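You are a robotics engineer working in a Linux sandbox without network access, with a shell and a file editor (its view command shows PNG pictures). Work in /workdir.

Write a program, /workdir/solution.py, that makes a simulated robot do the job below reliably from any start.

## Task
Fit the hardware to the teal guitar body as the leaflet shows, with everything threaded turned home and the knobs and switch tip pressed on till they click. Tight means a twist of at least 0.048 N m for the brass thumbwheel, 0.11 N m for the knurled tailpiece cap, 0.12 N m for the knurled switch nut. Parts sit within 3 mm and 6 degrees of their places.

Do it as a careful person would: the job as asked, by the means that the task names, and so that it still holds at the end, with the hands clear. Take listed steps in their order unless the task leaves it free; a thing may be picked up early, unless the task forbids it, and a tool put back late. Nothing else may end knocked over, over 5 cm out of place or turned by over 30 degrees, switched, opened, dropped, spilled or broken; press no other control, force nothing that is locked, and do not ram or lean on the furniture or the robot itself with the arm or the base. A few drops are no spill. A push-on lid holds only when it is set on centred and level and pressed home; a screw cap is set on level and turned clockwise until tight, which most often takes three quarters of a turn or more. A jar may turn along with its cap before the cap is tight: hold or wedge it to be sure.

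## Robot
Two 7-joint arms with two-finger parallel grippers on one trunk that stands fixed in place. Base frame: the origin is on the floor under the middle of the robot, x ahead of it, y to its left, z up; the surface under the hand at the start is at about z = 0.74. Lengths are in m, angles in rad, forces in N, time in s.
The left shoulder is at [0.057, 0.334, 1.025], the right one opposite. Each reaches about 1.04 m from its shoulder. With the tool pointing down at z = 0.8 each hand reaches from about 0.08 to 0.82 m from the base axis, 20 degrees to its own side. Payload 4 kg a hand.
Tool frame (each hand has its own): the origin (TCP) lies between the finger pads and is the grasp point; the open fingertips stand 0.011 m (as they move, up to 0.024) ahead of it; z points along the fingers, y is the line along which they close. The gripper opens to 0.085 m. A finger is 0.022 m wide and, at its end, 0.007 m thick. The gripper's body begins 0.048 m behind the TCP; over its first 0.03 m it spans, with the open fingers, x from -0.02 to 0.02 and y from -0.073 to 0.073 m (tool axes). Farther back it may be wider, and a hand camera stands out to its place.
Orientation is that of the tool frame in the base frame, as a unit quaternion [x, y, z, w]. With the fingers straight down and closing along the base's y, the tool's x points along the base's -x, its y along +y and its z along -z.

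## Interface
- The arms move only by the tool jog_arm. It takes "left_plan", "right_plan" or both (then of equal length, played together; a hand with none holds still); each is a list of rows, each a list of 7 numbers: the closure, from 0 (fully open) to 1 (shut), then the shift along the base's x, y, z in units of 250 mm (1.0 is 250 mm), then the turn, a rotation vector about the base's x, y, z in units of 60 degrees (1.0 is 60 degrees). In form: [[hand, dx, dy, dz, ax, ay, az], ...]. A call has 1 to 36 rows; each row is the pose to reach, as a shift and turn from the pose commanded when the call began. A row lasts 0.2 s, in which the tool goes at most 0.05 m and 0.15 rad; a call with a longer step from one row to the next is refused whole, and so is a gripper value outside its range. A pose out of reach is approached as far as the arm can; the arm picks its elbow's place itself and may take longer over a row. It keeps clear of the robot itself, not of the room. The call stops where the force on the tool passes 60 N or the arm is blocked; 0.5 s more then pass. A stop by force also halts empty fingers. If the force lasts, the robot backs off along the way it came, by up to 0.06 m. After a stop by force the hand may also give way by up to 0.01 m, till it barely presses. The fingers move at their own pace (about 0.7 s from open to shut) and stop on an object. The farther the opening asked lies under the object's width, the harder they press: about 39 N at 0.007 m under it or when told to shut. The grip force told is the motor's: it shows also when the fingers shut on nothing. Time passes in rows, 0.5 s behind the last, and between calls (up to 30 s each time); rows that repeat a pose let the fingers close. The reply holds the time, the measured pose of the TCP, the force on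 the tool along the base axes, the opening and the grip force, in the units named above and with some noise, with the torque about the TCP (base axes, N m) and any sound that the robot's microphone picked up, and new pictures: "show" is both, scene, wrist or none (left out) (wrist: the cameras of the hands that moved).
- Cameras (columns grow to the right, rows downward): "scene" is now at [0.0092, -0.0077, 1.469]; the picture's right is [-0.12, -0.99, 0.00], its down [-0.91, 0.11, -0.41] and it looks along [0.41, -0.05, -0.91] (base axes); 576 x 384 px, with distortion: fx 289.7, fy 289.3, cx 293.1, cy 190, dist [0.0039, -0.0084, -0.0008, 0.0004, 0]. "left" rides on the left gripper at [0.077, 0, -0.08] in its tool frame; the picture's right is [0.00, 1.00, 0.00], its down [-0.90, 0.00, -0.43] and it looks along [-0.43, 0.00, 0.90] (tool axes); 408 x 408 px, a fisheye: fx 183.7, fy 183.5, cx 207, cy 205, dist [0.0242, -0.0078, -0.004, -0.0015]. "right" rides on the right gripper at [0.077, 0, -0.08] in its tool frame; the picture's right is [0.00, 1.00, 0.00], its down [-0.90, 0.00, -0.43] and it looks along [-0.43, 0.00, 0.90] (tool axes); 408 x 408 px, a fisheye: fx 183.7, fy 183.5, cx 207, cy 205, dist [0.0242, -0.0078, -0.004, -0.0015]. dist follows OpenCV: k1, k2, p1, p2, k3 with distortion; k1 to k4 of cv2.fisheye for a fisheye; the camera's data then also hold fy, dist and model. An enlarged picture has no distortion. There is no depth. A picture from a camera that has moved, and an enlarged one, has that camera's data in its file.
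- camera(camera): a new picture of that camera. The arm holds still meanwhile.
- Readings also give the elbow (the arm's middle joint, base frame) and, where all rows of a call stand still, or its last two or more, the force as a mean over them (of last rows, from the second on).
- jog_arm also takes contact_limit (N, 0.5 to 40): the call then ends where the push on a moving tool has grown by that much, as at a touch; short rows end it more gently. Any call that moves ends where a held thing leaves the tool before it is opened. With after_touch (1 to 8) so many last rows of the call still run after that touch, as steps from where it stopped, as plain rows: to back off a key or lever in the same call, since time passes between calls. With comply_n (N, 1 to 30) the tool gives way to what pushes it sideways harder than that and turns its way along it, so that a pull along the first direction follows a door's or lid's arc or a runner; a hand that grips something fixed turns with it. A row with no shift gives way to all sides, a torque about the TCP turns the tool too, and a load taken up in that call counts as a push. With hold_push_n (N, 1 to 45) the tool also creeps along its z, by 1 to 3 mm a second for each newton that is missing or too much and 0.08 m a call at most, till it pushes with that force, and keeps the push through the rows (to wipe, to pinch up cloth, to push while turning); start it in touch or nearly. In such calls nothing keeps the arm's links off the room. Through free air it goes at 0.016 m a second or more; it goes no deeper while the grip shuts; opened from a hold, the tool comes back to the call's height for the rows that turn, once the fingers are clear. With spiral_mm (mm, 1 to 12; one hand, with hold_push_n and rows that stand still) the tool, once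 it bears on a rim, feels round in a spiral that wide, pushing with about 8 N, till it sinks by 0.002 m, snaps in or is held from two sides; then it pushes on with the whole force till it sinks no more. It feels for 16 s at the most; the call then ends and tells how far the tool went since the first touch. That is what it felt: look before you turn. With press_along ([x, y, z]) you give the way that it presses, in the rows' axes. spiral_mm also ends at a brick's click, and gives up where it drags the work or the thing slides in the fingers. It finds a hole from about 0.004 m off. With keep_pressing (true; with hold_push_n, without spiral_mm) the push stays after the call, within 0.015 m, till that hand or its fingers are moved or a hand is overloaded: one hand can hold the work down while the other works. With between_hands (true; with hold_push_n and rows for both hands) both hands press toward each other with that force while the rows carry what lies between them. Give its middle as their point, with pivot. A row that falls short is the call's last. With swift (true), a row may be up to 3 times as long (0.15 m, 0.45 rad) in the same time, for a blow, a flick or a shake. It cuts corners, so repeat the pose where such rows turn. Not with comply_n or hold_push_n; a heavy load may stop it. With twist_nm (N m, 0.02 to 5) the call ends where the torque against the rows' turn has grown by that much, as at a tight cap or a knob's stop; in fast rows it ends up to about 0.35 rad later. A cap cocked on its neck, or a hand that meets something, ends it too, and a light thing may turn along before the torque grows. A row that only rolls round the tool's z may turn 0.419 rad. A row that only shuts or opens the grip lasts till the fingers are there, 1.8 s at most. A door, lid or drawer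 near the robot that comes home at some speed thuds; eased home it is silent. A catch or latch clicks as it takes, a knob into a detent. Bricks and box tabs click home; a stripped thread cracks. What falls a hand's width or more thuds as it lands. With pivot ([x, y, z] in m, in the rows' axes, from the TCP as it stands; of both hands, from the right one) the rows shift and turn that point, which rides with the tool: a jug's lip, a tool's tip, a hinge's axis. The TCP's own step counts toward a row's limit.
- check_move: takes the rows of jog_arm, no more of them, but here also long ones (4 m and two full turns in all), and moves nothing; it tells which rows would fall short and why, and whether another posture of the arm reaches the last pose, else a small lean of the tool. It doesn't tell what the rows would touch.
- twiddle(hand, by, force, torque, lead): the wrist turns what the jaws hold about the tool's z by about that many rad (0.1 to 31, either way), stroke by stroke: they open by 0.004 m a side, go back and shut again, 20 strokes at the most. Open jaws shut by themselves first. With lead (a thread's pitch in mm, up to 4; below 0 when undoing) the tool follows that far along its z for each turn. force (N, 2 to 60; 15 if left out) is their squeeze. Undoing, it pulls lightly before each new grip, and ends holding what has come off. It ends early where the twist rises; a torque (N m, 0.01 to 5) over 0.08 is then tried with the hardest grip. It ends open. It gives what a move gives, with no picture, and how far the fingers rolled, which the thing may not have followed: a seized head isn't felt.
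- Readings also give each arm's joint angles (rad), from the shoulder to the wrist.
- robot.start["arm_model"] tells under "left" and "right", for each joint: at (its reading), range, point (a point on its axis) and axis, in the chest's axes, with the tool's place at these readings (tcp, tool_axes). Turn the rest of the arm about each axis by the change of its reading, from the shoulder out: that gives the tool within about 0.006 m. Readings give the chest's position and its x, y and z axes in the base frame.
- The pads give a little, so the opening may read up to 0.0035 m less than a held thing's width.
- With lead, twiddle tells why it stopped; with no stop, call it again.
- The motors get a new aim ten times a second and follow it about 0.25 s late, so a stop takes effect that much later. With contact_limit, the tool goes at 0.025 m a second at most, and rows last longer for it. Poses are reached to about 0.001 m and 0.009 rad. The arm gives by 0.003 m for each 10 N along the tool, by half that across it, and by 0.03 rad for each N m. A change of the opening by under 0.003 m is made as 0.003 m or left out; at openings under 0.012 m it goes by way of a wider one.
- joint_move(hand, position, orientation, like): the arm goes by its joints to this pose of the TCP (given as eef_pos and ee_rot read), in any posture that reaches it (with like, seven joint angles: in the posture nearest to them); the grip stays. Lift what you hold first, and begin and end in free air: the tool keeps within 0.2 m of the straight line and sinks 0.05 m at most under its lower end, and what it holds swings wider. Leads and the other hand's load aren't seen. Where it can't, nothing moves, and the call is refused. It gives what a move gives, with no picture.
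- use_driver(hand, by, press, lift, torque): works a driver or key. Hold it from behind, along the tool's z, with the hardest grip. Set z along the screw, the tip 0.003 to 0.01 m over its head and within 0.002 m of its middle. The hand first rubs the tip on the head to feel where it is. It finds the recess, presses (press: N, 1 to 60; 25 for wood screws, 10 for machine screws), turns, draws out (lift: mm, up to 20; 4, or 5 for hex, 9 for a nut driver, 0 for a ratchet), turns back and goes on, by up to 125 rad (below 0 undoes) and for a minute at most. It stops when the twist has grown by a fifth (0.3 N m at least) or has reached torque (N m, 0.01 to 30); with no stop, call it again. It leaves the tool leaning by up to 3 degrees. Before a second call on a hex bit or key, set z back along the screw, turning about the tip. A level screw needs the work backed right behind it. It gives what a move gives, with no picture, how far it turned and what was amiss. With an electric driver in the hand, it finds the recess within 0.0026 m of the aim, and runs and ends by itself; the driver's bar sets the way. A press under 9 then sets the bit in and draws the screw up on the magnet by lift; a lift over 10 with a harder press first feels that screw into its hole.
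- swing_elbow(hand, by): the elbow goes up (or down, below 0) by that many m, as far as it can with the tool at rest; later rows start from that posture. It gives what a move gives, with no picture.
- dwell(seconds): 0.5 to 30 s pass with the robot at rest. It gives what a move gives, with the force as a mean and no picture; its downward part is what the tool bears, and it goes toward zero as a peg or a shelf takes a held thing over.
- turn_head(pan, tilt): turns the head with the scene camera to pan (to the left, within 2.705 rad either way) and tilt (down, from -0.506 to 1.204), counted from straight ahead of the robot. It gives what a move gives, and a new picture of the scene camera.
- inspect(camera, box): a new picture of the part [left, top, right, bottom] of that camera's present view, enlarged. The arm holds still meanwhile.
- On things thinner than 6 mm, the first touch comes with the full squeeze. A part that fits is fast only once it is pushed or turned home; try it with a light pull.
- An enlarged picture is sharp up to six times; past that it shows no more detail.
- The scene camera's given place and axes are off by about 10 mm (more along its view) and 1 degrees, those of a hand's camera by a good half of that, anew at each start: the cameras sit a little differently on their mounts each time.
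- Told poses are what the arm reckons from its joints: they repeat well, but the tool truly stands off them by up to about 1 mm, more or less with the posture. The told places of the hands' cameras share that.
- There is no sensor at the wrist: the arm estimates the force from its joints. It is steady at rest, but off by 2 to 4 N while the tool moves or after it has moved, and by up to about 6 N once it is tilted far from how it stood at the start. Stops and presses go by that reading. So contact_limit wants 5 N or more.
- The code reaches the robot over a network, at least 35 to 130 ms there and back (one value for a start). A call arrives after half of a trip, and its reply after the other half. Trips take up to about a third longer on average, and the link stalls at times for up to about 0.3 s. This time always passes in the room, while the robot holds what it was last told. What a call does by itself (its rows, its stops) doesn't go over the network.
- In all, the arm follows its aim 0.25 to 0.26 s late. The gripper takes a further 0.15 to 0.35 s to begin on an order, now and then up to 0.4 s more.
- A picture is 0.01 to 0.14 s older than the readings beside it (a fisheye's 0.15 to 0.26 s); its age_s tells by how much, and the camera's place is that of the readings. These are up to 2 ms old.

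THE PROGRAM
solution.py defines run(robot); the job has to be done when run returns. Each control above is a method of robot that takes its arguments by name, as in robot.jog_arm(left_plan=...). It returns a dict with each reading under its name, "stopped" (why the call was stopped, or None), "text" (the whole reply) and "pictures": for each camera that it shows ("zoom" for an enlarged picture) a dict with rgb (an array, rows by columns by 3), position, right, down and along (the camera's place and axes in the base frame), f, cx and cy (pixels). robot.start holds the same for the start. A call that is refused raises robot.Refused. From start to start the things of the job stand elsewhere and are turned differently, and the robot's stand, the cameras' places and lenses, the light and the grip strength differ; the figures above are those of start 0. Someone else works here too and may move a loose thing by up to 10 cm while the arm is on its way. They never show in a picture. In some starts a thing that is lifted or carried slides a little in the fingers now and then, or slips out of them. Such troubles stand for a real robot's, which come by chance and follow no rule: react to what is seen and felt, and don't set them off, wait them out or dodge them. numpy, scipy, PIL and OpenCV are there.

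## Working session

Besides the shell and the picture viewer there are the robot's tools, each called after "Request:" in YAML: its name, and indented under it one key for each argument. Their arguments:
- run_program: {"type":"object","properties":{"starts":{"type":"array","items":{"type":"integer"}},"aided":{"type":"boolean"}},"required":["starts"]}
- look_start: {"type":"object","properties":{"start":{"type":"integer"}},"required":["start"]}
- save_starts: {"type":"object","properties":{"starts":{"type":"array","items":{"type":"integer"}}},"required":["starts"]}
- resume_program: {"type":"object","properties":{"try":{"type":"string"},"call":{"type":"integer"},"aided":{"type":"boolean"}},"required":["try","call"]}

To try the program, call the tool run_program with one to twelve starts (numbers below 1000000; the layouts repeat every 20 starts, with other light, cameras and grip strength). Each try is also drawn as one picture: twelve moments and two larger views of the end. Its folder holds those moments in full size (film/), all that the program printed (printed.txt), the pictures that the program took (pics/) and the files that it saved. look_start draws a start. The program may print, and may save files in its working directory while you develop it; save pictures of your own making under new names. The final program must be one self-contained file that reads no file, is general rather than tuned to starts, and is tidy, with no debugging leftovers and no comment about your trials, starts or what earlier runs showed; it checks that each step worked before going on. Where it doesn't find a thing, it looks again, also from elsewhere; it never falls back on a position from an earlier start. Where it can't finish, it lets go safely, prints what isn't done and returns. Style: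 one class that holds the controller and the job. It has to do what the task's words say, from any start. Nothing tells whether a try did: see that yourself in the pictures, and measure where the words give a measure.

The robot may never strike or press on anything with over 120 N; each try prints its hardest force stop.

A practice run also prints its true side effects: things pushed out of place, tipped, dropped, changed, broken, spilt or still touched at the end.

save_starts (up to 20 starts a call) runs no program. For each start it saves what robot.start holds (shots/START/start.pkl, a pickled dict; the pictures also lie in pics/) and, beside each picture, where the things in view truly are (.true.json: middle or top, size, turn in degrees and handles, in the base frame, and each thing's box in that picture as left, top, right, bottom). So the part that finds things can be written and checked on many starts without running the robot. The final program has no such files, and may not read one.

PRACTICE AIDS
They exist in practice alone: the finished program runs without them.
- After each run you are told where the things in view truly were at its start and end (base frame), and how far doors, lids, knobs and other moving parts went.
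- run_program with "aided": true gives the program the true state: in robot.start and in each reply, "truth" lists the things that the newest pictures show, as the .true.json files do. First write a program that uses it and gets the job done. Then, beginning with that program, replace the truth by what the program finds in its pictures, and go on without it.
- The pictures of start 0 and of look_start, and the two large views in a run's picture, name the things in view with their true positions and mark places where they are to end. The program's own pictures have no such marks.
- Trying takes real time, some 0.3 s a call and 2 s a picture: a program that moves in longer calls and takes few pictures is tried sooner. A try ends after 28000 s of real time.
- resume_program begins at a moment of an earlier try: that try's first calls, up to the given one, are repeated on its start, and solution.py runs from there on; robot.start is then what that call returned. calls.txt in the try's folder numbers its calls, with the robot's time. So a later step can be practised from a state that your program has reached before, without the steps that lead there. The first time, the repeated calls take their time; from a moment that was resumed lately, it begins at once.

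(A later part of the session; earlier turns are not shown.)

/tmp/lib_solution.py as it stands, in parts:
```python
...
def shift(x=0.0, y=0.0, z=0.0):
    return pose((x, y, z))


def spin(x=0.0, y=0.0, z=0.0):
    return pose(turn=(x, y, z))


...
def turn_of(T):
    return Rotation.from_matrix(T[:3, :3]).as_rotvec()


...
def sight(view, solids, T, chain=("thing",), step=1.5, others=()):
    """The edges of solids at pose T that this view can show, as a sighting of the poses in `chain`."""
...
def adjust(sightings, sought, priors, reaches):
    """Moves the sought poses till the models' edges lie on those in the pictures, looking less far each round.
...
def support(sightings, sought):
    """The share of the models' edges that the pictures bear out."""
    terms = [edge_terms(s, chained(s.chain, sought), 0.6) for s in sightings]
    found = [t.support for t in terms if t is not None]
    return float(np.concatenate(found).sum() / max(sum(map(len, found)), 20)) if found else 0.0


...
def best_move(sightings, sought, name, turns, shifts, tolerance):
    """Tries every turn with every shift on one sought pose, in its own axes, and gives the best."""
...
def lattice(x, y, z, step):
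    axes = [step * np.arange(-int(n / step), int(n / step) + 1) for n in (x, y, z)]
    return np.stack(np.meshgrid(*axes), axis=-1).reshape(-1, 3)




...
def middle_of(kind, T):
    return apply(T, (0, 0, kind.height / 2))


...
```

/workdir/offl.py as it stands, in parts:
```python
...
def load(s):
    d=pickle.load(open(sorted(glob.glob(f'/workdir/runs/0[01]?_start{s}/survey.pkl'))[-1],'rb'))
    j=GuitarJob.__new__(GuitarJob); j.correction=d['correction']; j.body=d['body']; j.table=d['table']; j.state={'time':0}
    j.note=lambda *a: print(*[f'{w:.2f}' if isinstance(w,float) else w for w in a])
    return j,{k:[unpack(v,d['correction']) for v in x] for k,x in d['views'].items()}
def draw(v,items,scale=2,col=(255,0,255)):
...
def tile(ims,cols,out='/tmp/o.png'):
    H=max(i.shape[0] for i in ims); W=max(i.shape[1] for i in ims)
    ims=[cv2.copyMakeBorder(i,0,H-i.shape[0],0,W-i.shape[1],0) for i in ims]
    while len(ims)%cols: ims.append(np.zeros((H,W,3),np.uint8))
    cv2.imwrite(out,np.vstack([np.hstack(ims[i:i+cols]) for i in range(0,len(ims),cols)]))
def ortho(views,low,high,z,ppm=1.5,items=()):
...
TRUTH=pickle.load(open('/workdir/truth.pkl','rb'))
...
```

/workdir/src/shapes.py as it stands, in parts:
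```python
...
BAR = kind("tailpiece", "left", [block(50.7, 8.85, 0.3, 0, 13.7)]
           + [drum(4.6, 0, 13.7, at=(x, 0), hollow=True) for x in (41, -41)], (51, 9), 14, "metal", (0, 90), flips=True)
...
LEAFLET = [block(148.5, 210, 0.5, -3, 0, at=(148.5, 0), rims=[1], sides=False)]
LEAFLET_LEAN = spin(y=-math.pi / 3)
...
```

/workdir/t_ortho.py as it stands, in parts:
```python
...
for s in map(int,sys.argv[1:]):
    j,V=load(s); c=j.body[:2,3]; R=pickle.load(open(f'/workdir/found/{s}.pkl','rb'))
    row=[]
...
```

View /tmp/o.png

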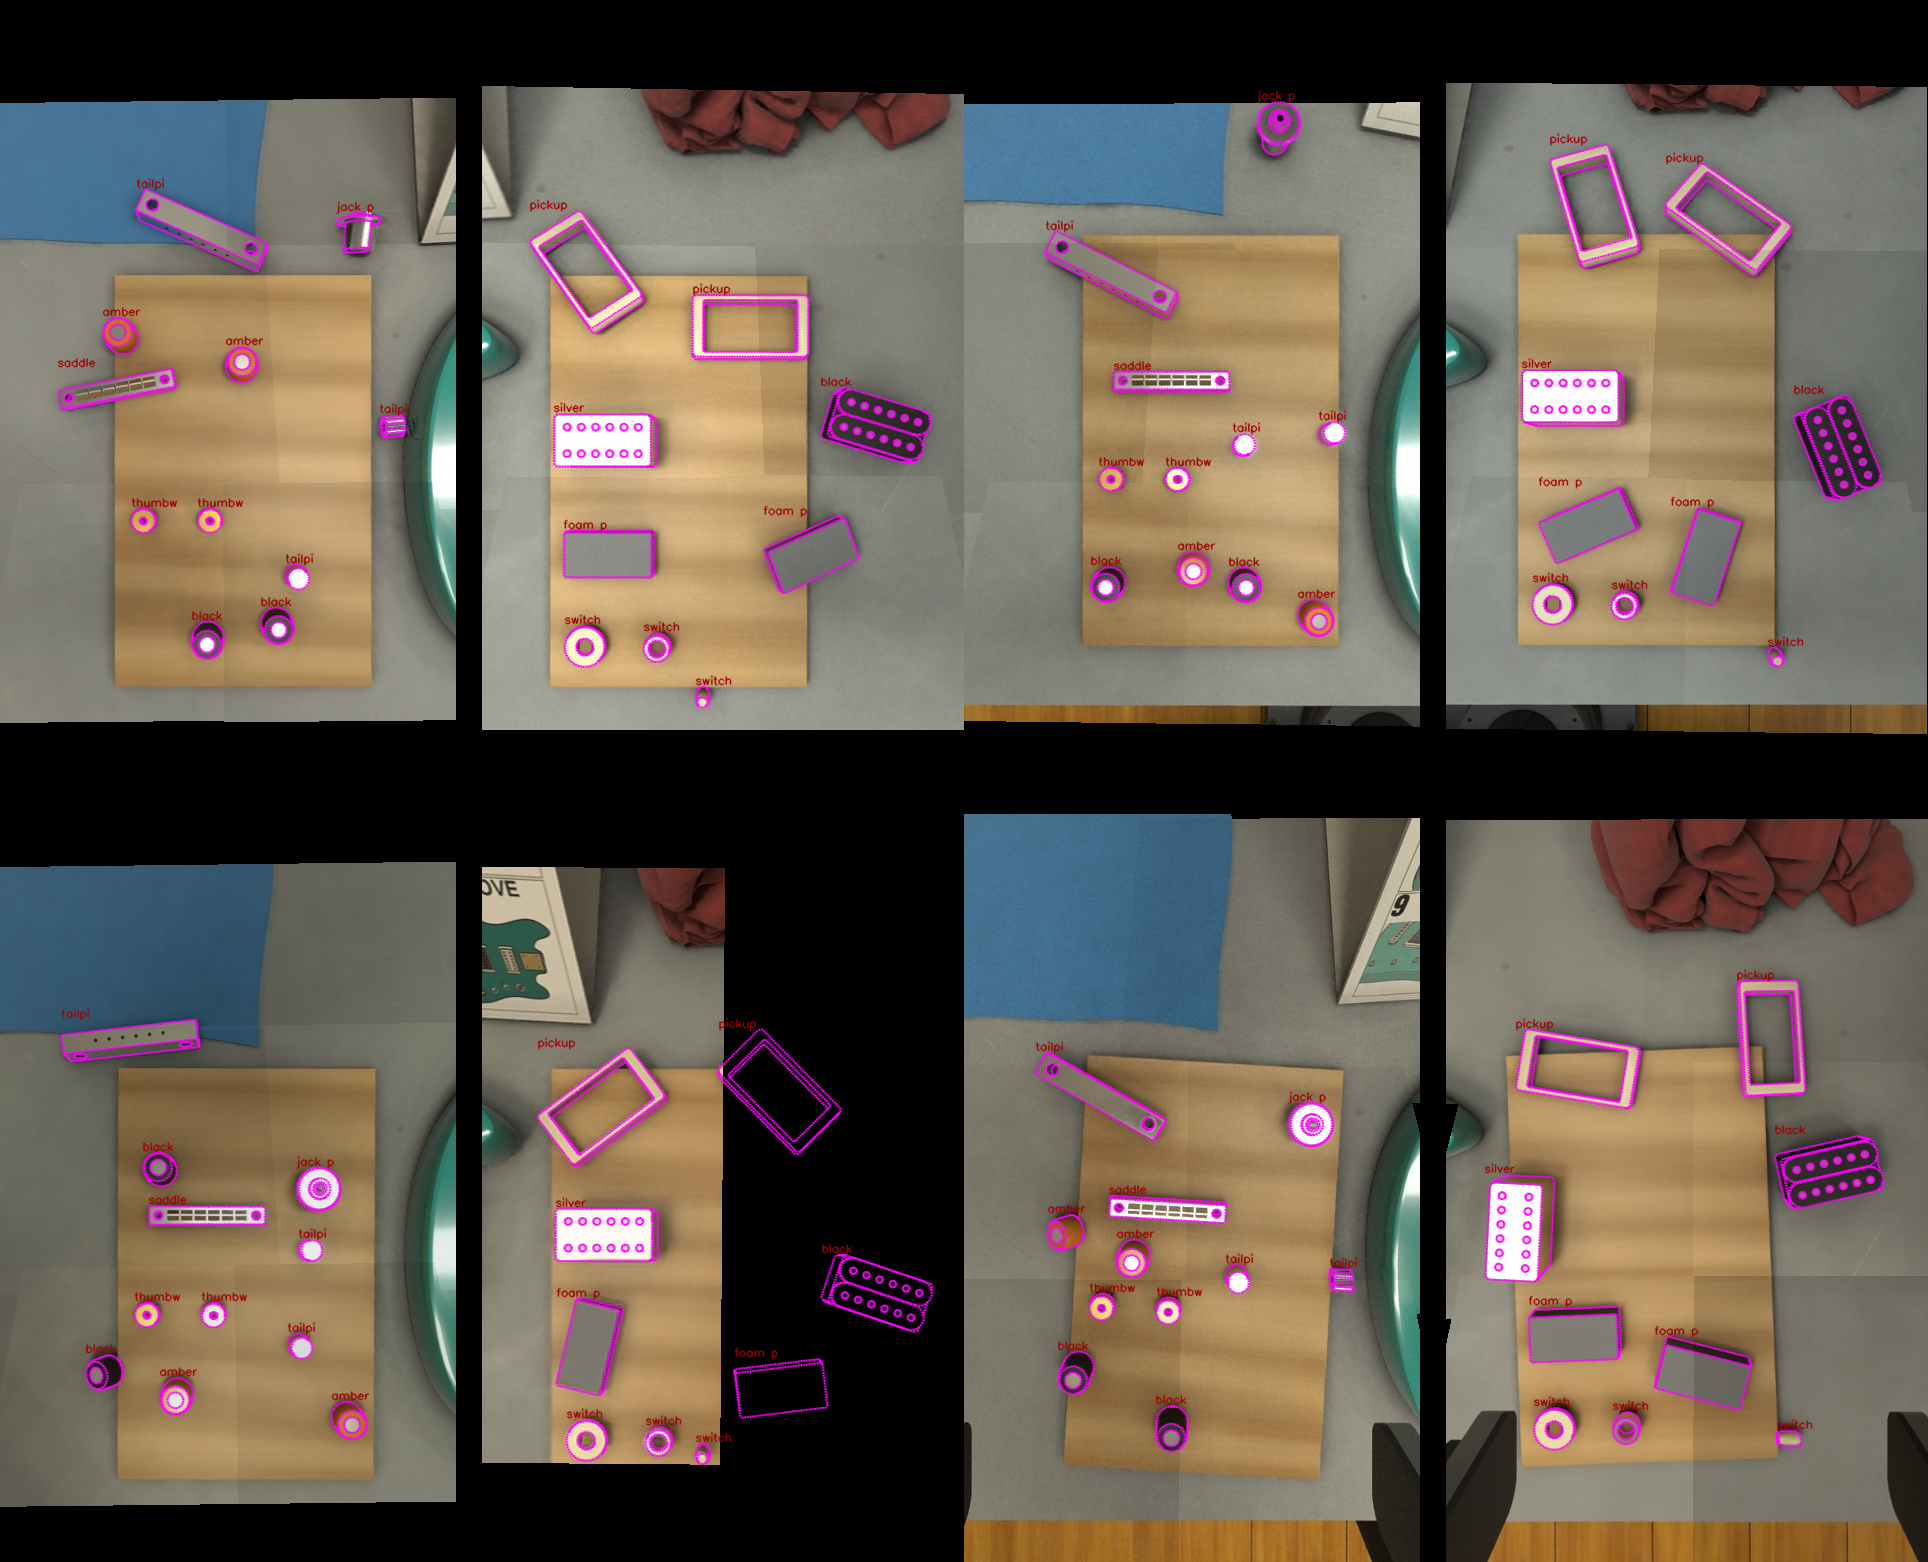

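```bash
cd /workdir && cat > t_leaf.py <<'E'
exec(open('/workdir/offl.py').read())
def fit_leaflet(view, body, table):
    T = shift(body[0,3] + 215, body[1,3], table)
    seen = [sight(view, LEAFLET, T @ LEAFLET_LEAN, ("stand", LEAFLET_LEAN), 8.0)]
    T = best_move(seen, {"stand": T}, "stand", [spin(z=a) for a in np.radians(np.arange(-14, 14.1, 1))], lattice(80, 80, 0, 4.0), 3.0)
    found = adjust(seen, {"stand": T}, {"stand": (T, [5, 5, 2, 1e-4, 0.03, 0.03])}, (6, 4, 3, 2))
    return found["stand"], support(seen, found)
ims=[]
for s in range(20):
    j,V=load(s); t=time.time(); T,f=fit_leaflet(V['wide'][0],j.body,j.table)
    print(s,(T[:3,3]-j.body[:3,3]),np.degrees(turn_of(T)),'%.2f %.1fs'%(f,time.time()-t))
    ims.append(draw(V['wide'][0],[(LEAFLET,T@LEAFLET_LEAN)],1))
tile(ims,5)
E
python3 t_leaf.py; python3 -c "
import pickle;T=pickle.load(open('/workdir/truth.pkl','rb'))
for s in (0,8,18,11):
  for o in T[s]:
    if 'bar' in o['name'] or (s==11 and 'cap' in o['name']): print(s,o)
print([o['name'] for o in T[0]])"
```

```text
0 [219.14   7.62 -42.84] [ 0.   -0.06  0.8 ] 0.68 0.8s
1 [203.04 -24.93 -43.1 ] [ 0.    0.07 -5.11] 0.65 0.7s
2 [209.09  31.94 -42.53] [ 0.01 -0.17  4.02] 0.63 0.7s
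3 [234.19  42.03 -42.76] [ 0.02 -0.25  8.  ] 0.71 1.0s
4 [228.54  65.34 -43.  ] [-0.    0.06  2.97] 0.67 0.7s
5 [215.57   7.86 -42.58] [ 0.06 -1.04  7.26] 0.76 0.9s
6 [233.23 -23.03 -42.76] [-0.01 -0.21 -2.55] 0.70 0.9s
7 [190.69  -3.72 -42.02] [ 0.01 -0.4   2.6 ] 0.63 0.9s
8 [194.96 -68.17 -42.7 ] [-0.03 -0.85 -3.53] 0.78 0.8s
9 [216.89  48.61 -42.71] [-0.03 -0.7  -4.66] 0.78 0.9s
10 [191.16 -57.71 -42.83] [-0.01 -0.61 -1.75] 0.73 0.7s
11 [245.02  41.08 -42.62] [ -0.1   -0.87 -13.11] 0.75 0.7s
12 [237.55  15.77 -42.71] [ -0.04  -0.39 -10.94] 0.72 0.7s
13 [218.66  -1.4  -42.71] [ -0.06  -0.61 -10.45] 0.73 0.9s
14 [215.48 -15.55 -42.42] [-0.01 -0.61 -1.34] 0.75 0.6s
15 [204.23  27.67 -42.64] [-0.   -0.23 -2.03] 0.70 0.6s
16 [195.14 -24.61 -41.81] [ 0.   -0.7  -0.15] 0.71 0.7s
17 [200.05  64.12 -42.78] [-0.02 -0.51 -4.01] 0.76 0.7s
18 [227.74 -17.5  -42.86] [-0.   -0.14 -2.9 ] 0.68 0.8s
19 [225.71 -20.06 -42.93] [ 0.02 -0.48  5.67] 0.66 0.7s
0 {'name': 'tailpiece bar', 'centre': [0.607, 0.379, 0.755], 'size': [0.018, 0.102, 0.014], 'yaw': 92.0, 'tilt': 0, 'foot_top_z': [0.748, 0.762], 'box': [383, 193, 398, 227]}
8 {'name': 'tailpiece bar', 'centre': [0.74, 0.419, 0.75], 'size': [0.018, 0.102, 0.014], 'yaw': 174.0, 'tilt': 88, 'foot_top_z': [0.74, 0.759], 'box': [342, 240, 363, 251]}
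18 {'name': 'tailpiece bar', 'centre': [0.643, 0.402, 0.75], 'size': [0.018, 0.102, 0.014], 'yaw': -2.0, 'tilt': 82, 'foot_top_z': [0.74, 0.76], 'box': [373, 209, 391, 217]}
11 {'name': 'tailpiece bar', 'centre': [0.741, 0.539, 0.754], 'size': [0.018, 0.102, 0.014], 'yaw': 149.0, 'tilt': 8, 'foot_top_z': [0.74, 0.768], 'box': [387, 226, 398, 244]}
11 {'name': 'knurled tailpiece cap', 'centre': [0.623, 0.352, 0.755], 'size': [0.016, 0.015, 0.014], 'yaw': -155.0, 'tilt': 0, 'foot_top_z': [0.748, 0.762], 'box': [372, 201, 378, 209]}
11 {'name': 'knurled tailpiece cap', 'centre': [0.533, 0.423, 0.755], 'size': [0.016, 0.015, 0.014], 'yaw': -87.0, 'tilt': 0, 'foot_top_z': [0.748, 0.762], 'box': [393, 171, 400, 179]}
['teal guitar body', 'grey foam pad', 'silver neck pickup', 'cream pickup ring', 'grey foam pad', 'black bridge pickup', 'cream pickup ring', 'saddle bridge', 'tailpiece bar', 'round jack plate', 'cream switch washer', 'brass thumbwheel', 'knurled tailpiece cap', 'brass thumbwheel', 'knurled tailpiece cap', 'black volume knob']
```

View /tmp/o.png

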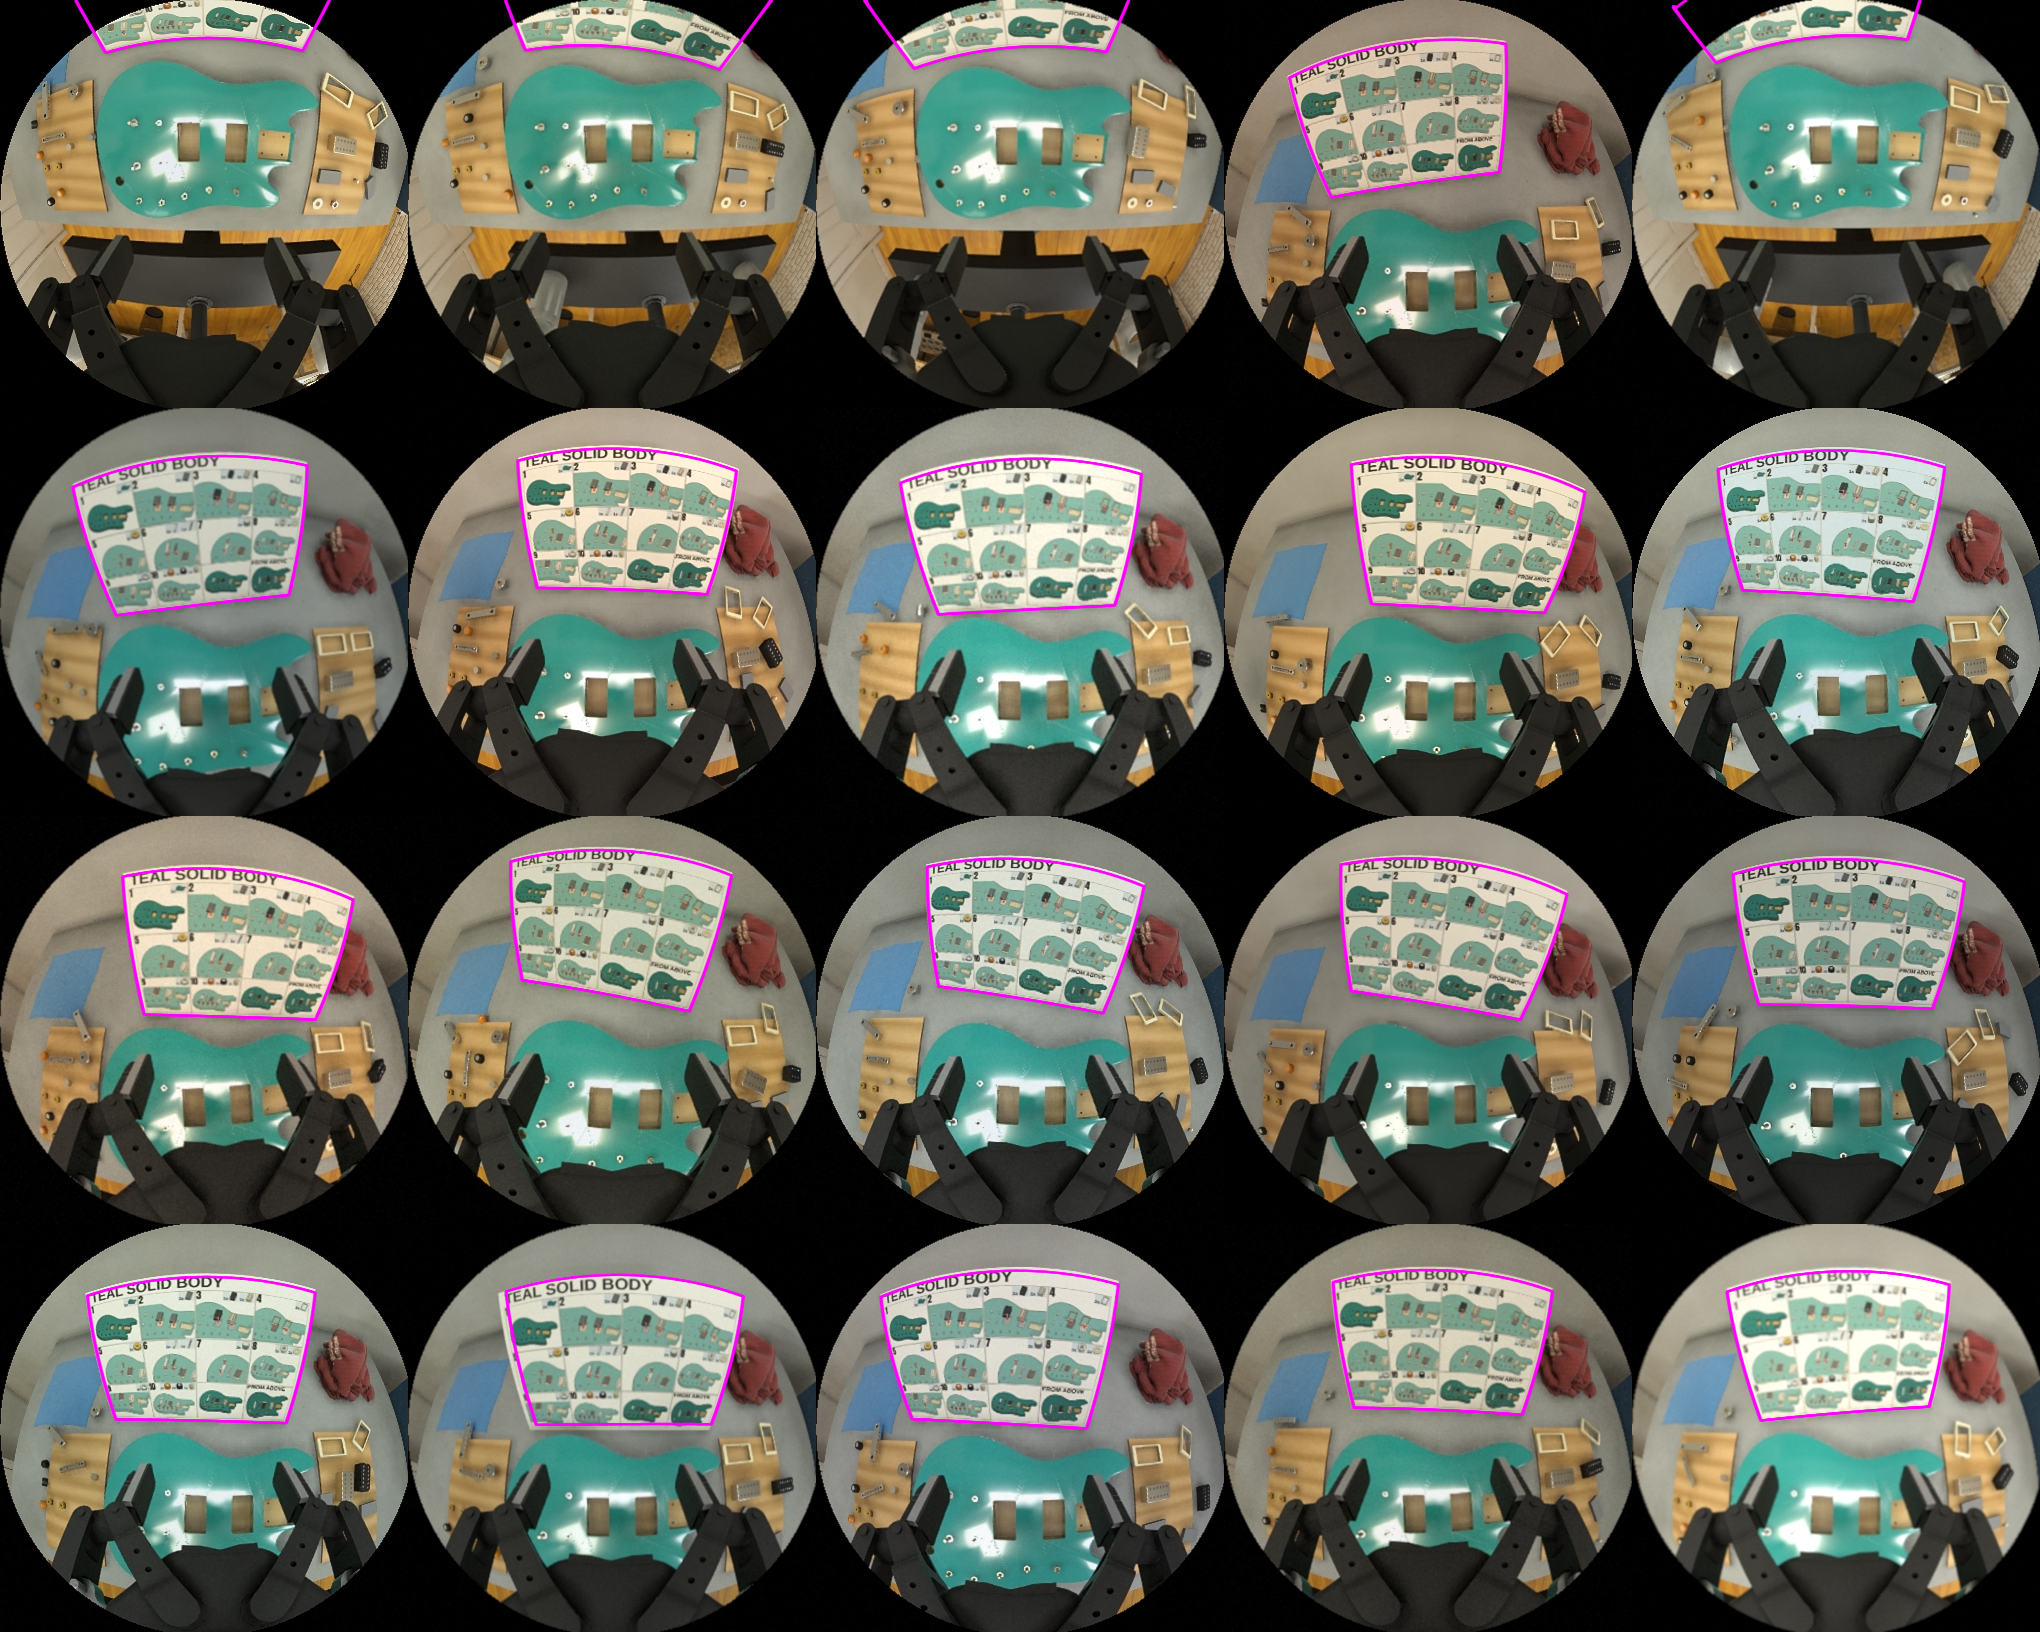

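```bash
cd /workdir && cat > /tmp/a.py <<'E'
exec(open('/workdir/offl.py').read())
V=pickle.load(open('/workdir/runs/012_start8/views.pkl','rb'))
ims=[cv2.resize(v['rgb'][:,:,::-1],(500,500)) for v in V if v['tag'][1]=='tailpiece'][:5]
for f in sorted(glob.glob('/workdir/runs/014_start*/log.txt')):
    L=open(f).read().split('=====')
    for b in L:
        if b.startswith(' saddle') or b.startswith(' tailpiece\n'):
            print(f,b)
            for n in [l.split('-> ')[1] for l in b.split('\n') if '-> ' in l]:
                d=pickle.load(open(f.replace('log.txt',n+'.pkl'),'rb'))
                if 'hover' in n or 'end' in n:
                  for v in d['views'][-2:]:
                    r=v['rgb']; r=r if r.ndim==3 else cv2.imdecode(r,1)
                    ims.append(cv2.resize(r[:,:,::-1],(500,500)))
tile(ims[:12],4)
E
python3 /tmp/a.py
```

```text
/workdir/runs/014_start1/log.txt  tailpiece
[308s 596r] examined tailpiece [607.83 486.82 754.09] [-0.82 -0.23  0.69] tilt 0.00 fit 0.80
[308s 596r]   -> 019_examine
[312s 603r] hover [0.06 0.03 0.1 ] fit 0.79 0.81 yaw 1.52 cost 0.00 (27.7, 17.7)
[312s 603r]   -> 020_hover
[314s 606r] down -0.14 [-0.23  0.05  0.14  0.08 -0.24  0.03]
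[315s 609r] gripped 18.00 31.00 [ 0.25  0.99 -0.1   0.    0.    0.  ] [-0.6  0.4  0.6]
[316s 612r] lifted 18.00 30.50
[323s 629r] SETBACK the left arm was stopped: stopped in row 4 (left hand): the held thing left the tool; the commanded pose is now the measured one

/workdir/runs/014_start16/log.txt  saddle bridge
[269s 543r] examined saddle bridge [628.54 490.34 752.46] [-0.14  0.2   0.25] tilt 0.00 fit 0.83
[269s 543r]   -> 015_examine
[272s 549r] hover [ 0.   -0.19  0.35] fit 0.79 0.82 yaw 1.48 cost 0.00 (23.5, 13.5)
[272s 549r]   -> 016_hover
[274s 551r] down -0.97 [ 0.49 -0.18  0.99  0.41  0.06 -0.38]
[275s 554r] gripped 14.10 24.40 [-0.5   1.14 -1.11 -0.16  0.01 -0.  ] [1.5 1.1 0.4]
[276s 557r] lifted 14.10 24.40
[284s 575r] target [ 0.26  0.5  -0.39] 0.10 fit 0.84 yaw -0.00
[286s 582r] in hand [-0.02  0.   21.39] [-0.07  0.11 -0.06] [ 0.01 -0.55  0.35] fit 0.83 w 14.10
[286s 582r] target [-0.02 -0.04 -0.01] fit 0.86
[286s 582r]   -> 017_target
[288s 584r] over entry 21.41 [-0.27  0.33  0.59 -0.33 -0.05  0.07] ('z 831.51', array([-0.4,  0.4, -1.5]), array([-0.19, -0.17,  0.11]), 'w 14.1', 24.1)
[292s 593r] lowered: foot at 8.31 wanted 7.50 [ 0.44  0.03  0.   -0.33 -0.05  0.07] ('z 818.41', array([0.2, 2.1, 1.1]), array([-0.37, -0.05, -0.19]), 'w 14.1', 23.9) ["stopped in row 18 (left hand): the force on the tool changed by as much as was asked; the commanded pose now lies on the row's line, as far along as the tool got"]
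[300s 608r] ended at [ 0.11 -0.19 -1.88 -0.13  3.75  0.23] fit 0.88
[300s 608r]   -> 018_end
```

View /tmp/o.png

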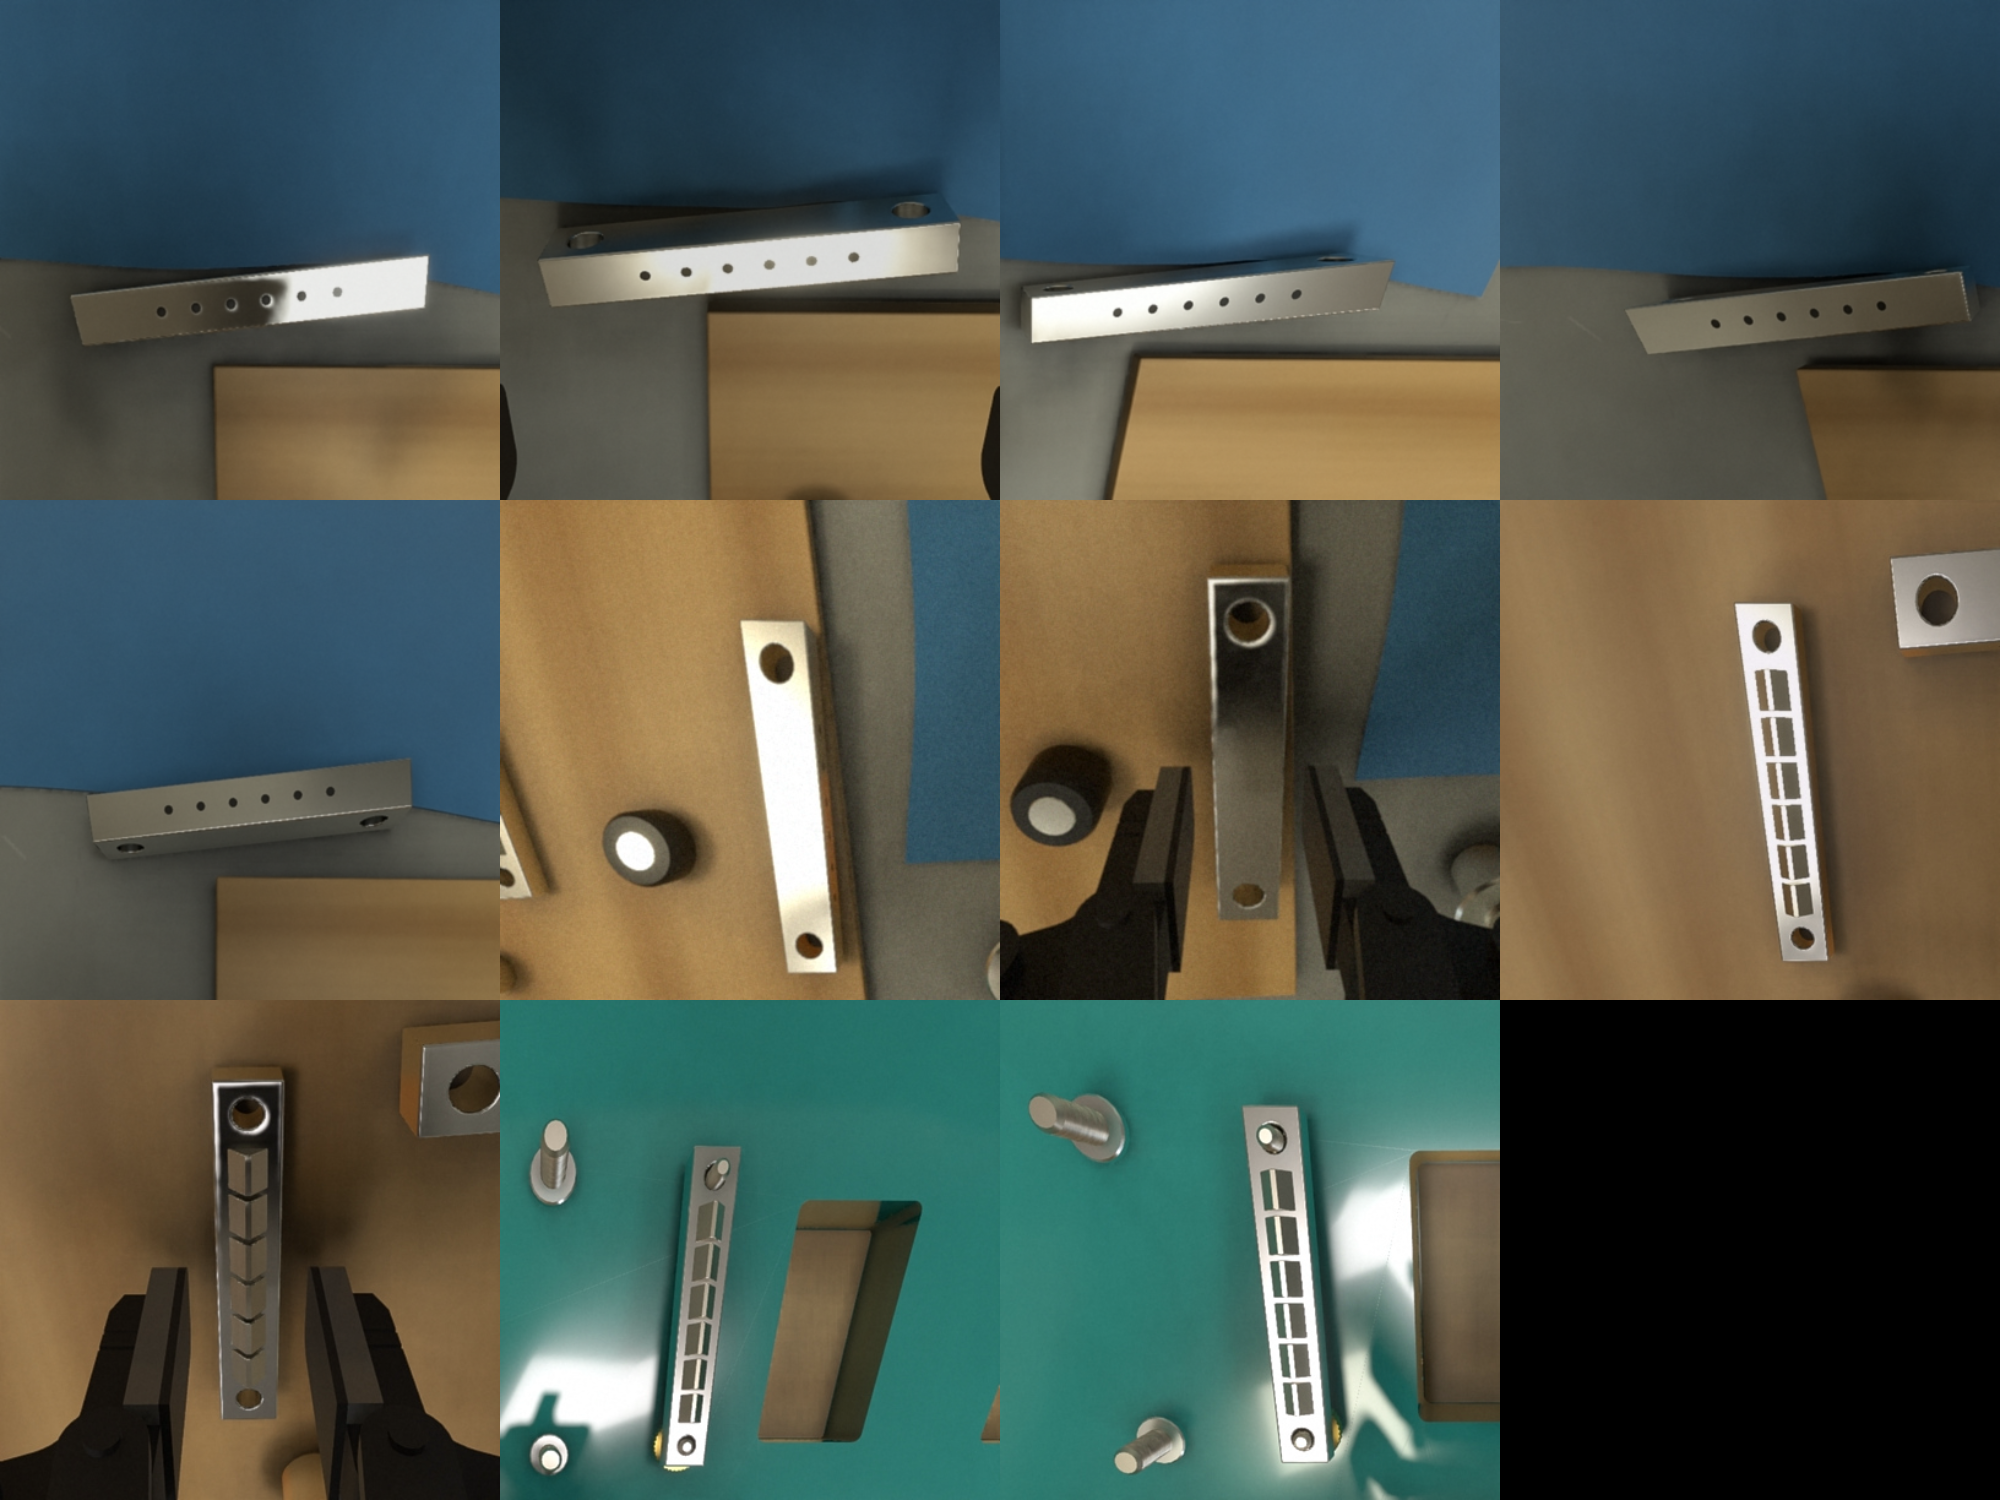

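```bash
cd /workdir && cat > /tmp/a.py <<'E'
exec(open('/workdir/offl.py').read())
ims=[]
for s in range(20):
    j,V=load(s); R=pickle.load(open(f'/workdir/found/{s}.pkl','rb'))
    T=[p[1] for p in R['left'][1] if p[0]=='tailpiece'][0]; c=middle_of(BAR,T)
    views=[v for v in V['left'] if v.stop==V['left'][-1].stop]
    im=ortho(views,c[:2]-60,c[:2]+60,c[2],3)
    o=[o for o in TRUTH[s] if 'bar' in o['name']][0]
    cv2.putText(im,f"{s} yaw {o['yaw']} t{o['tilt']}",(3,20),0,0.6,(0,0,255),2); ims.append(im)
tile(ims,5)
E
python3 /tmp/a.py
```

```text
(no output)
```

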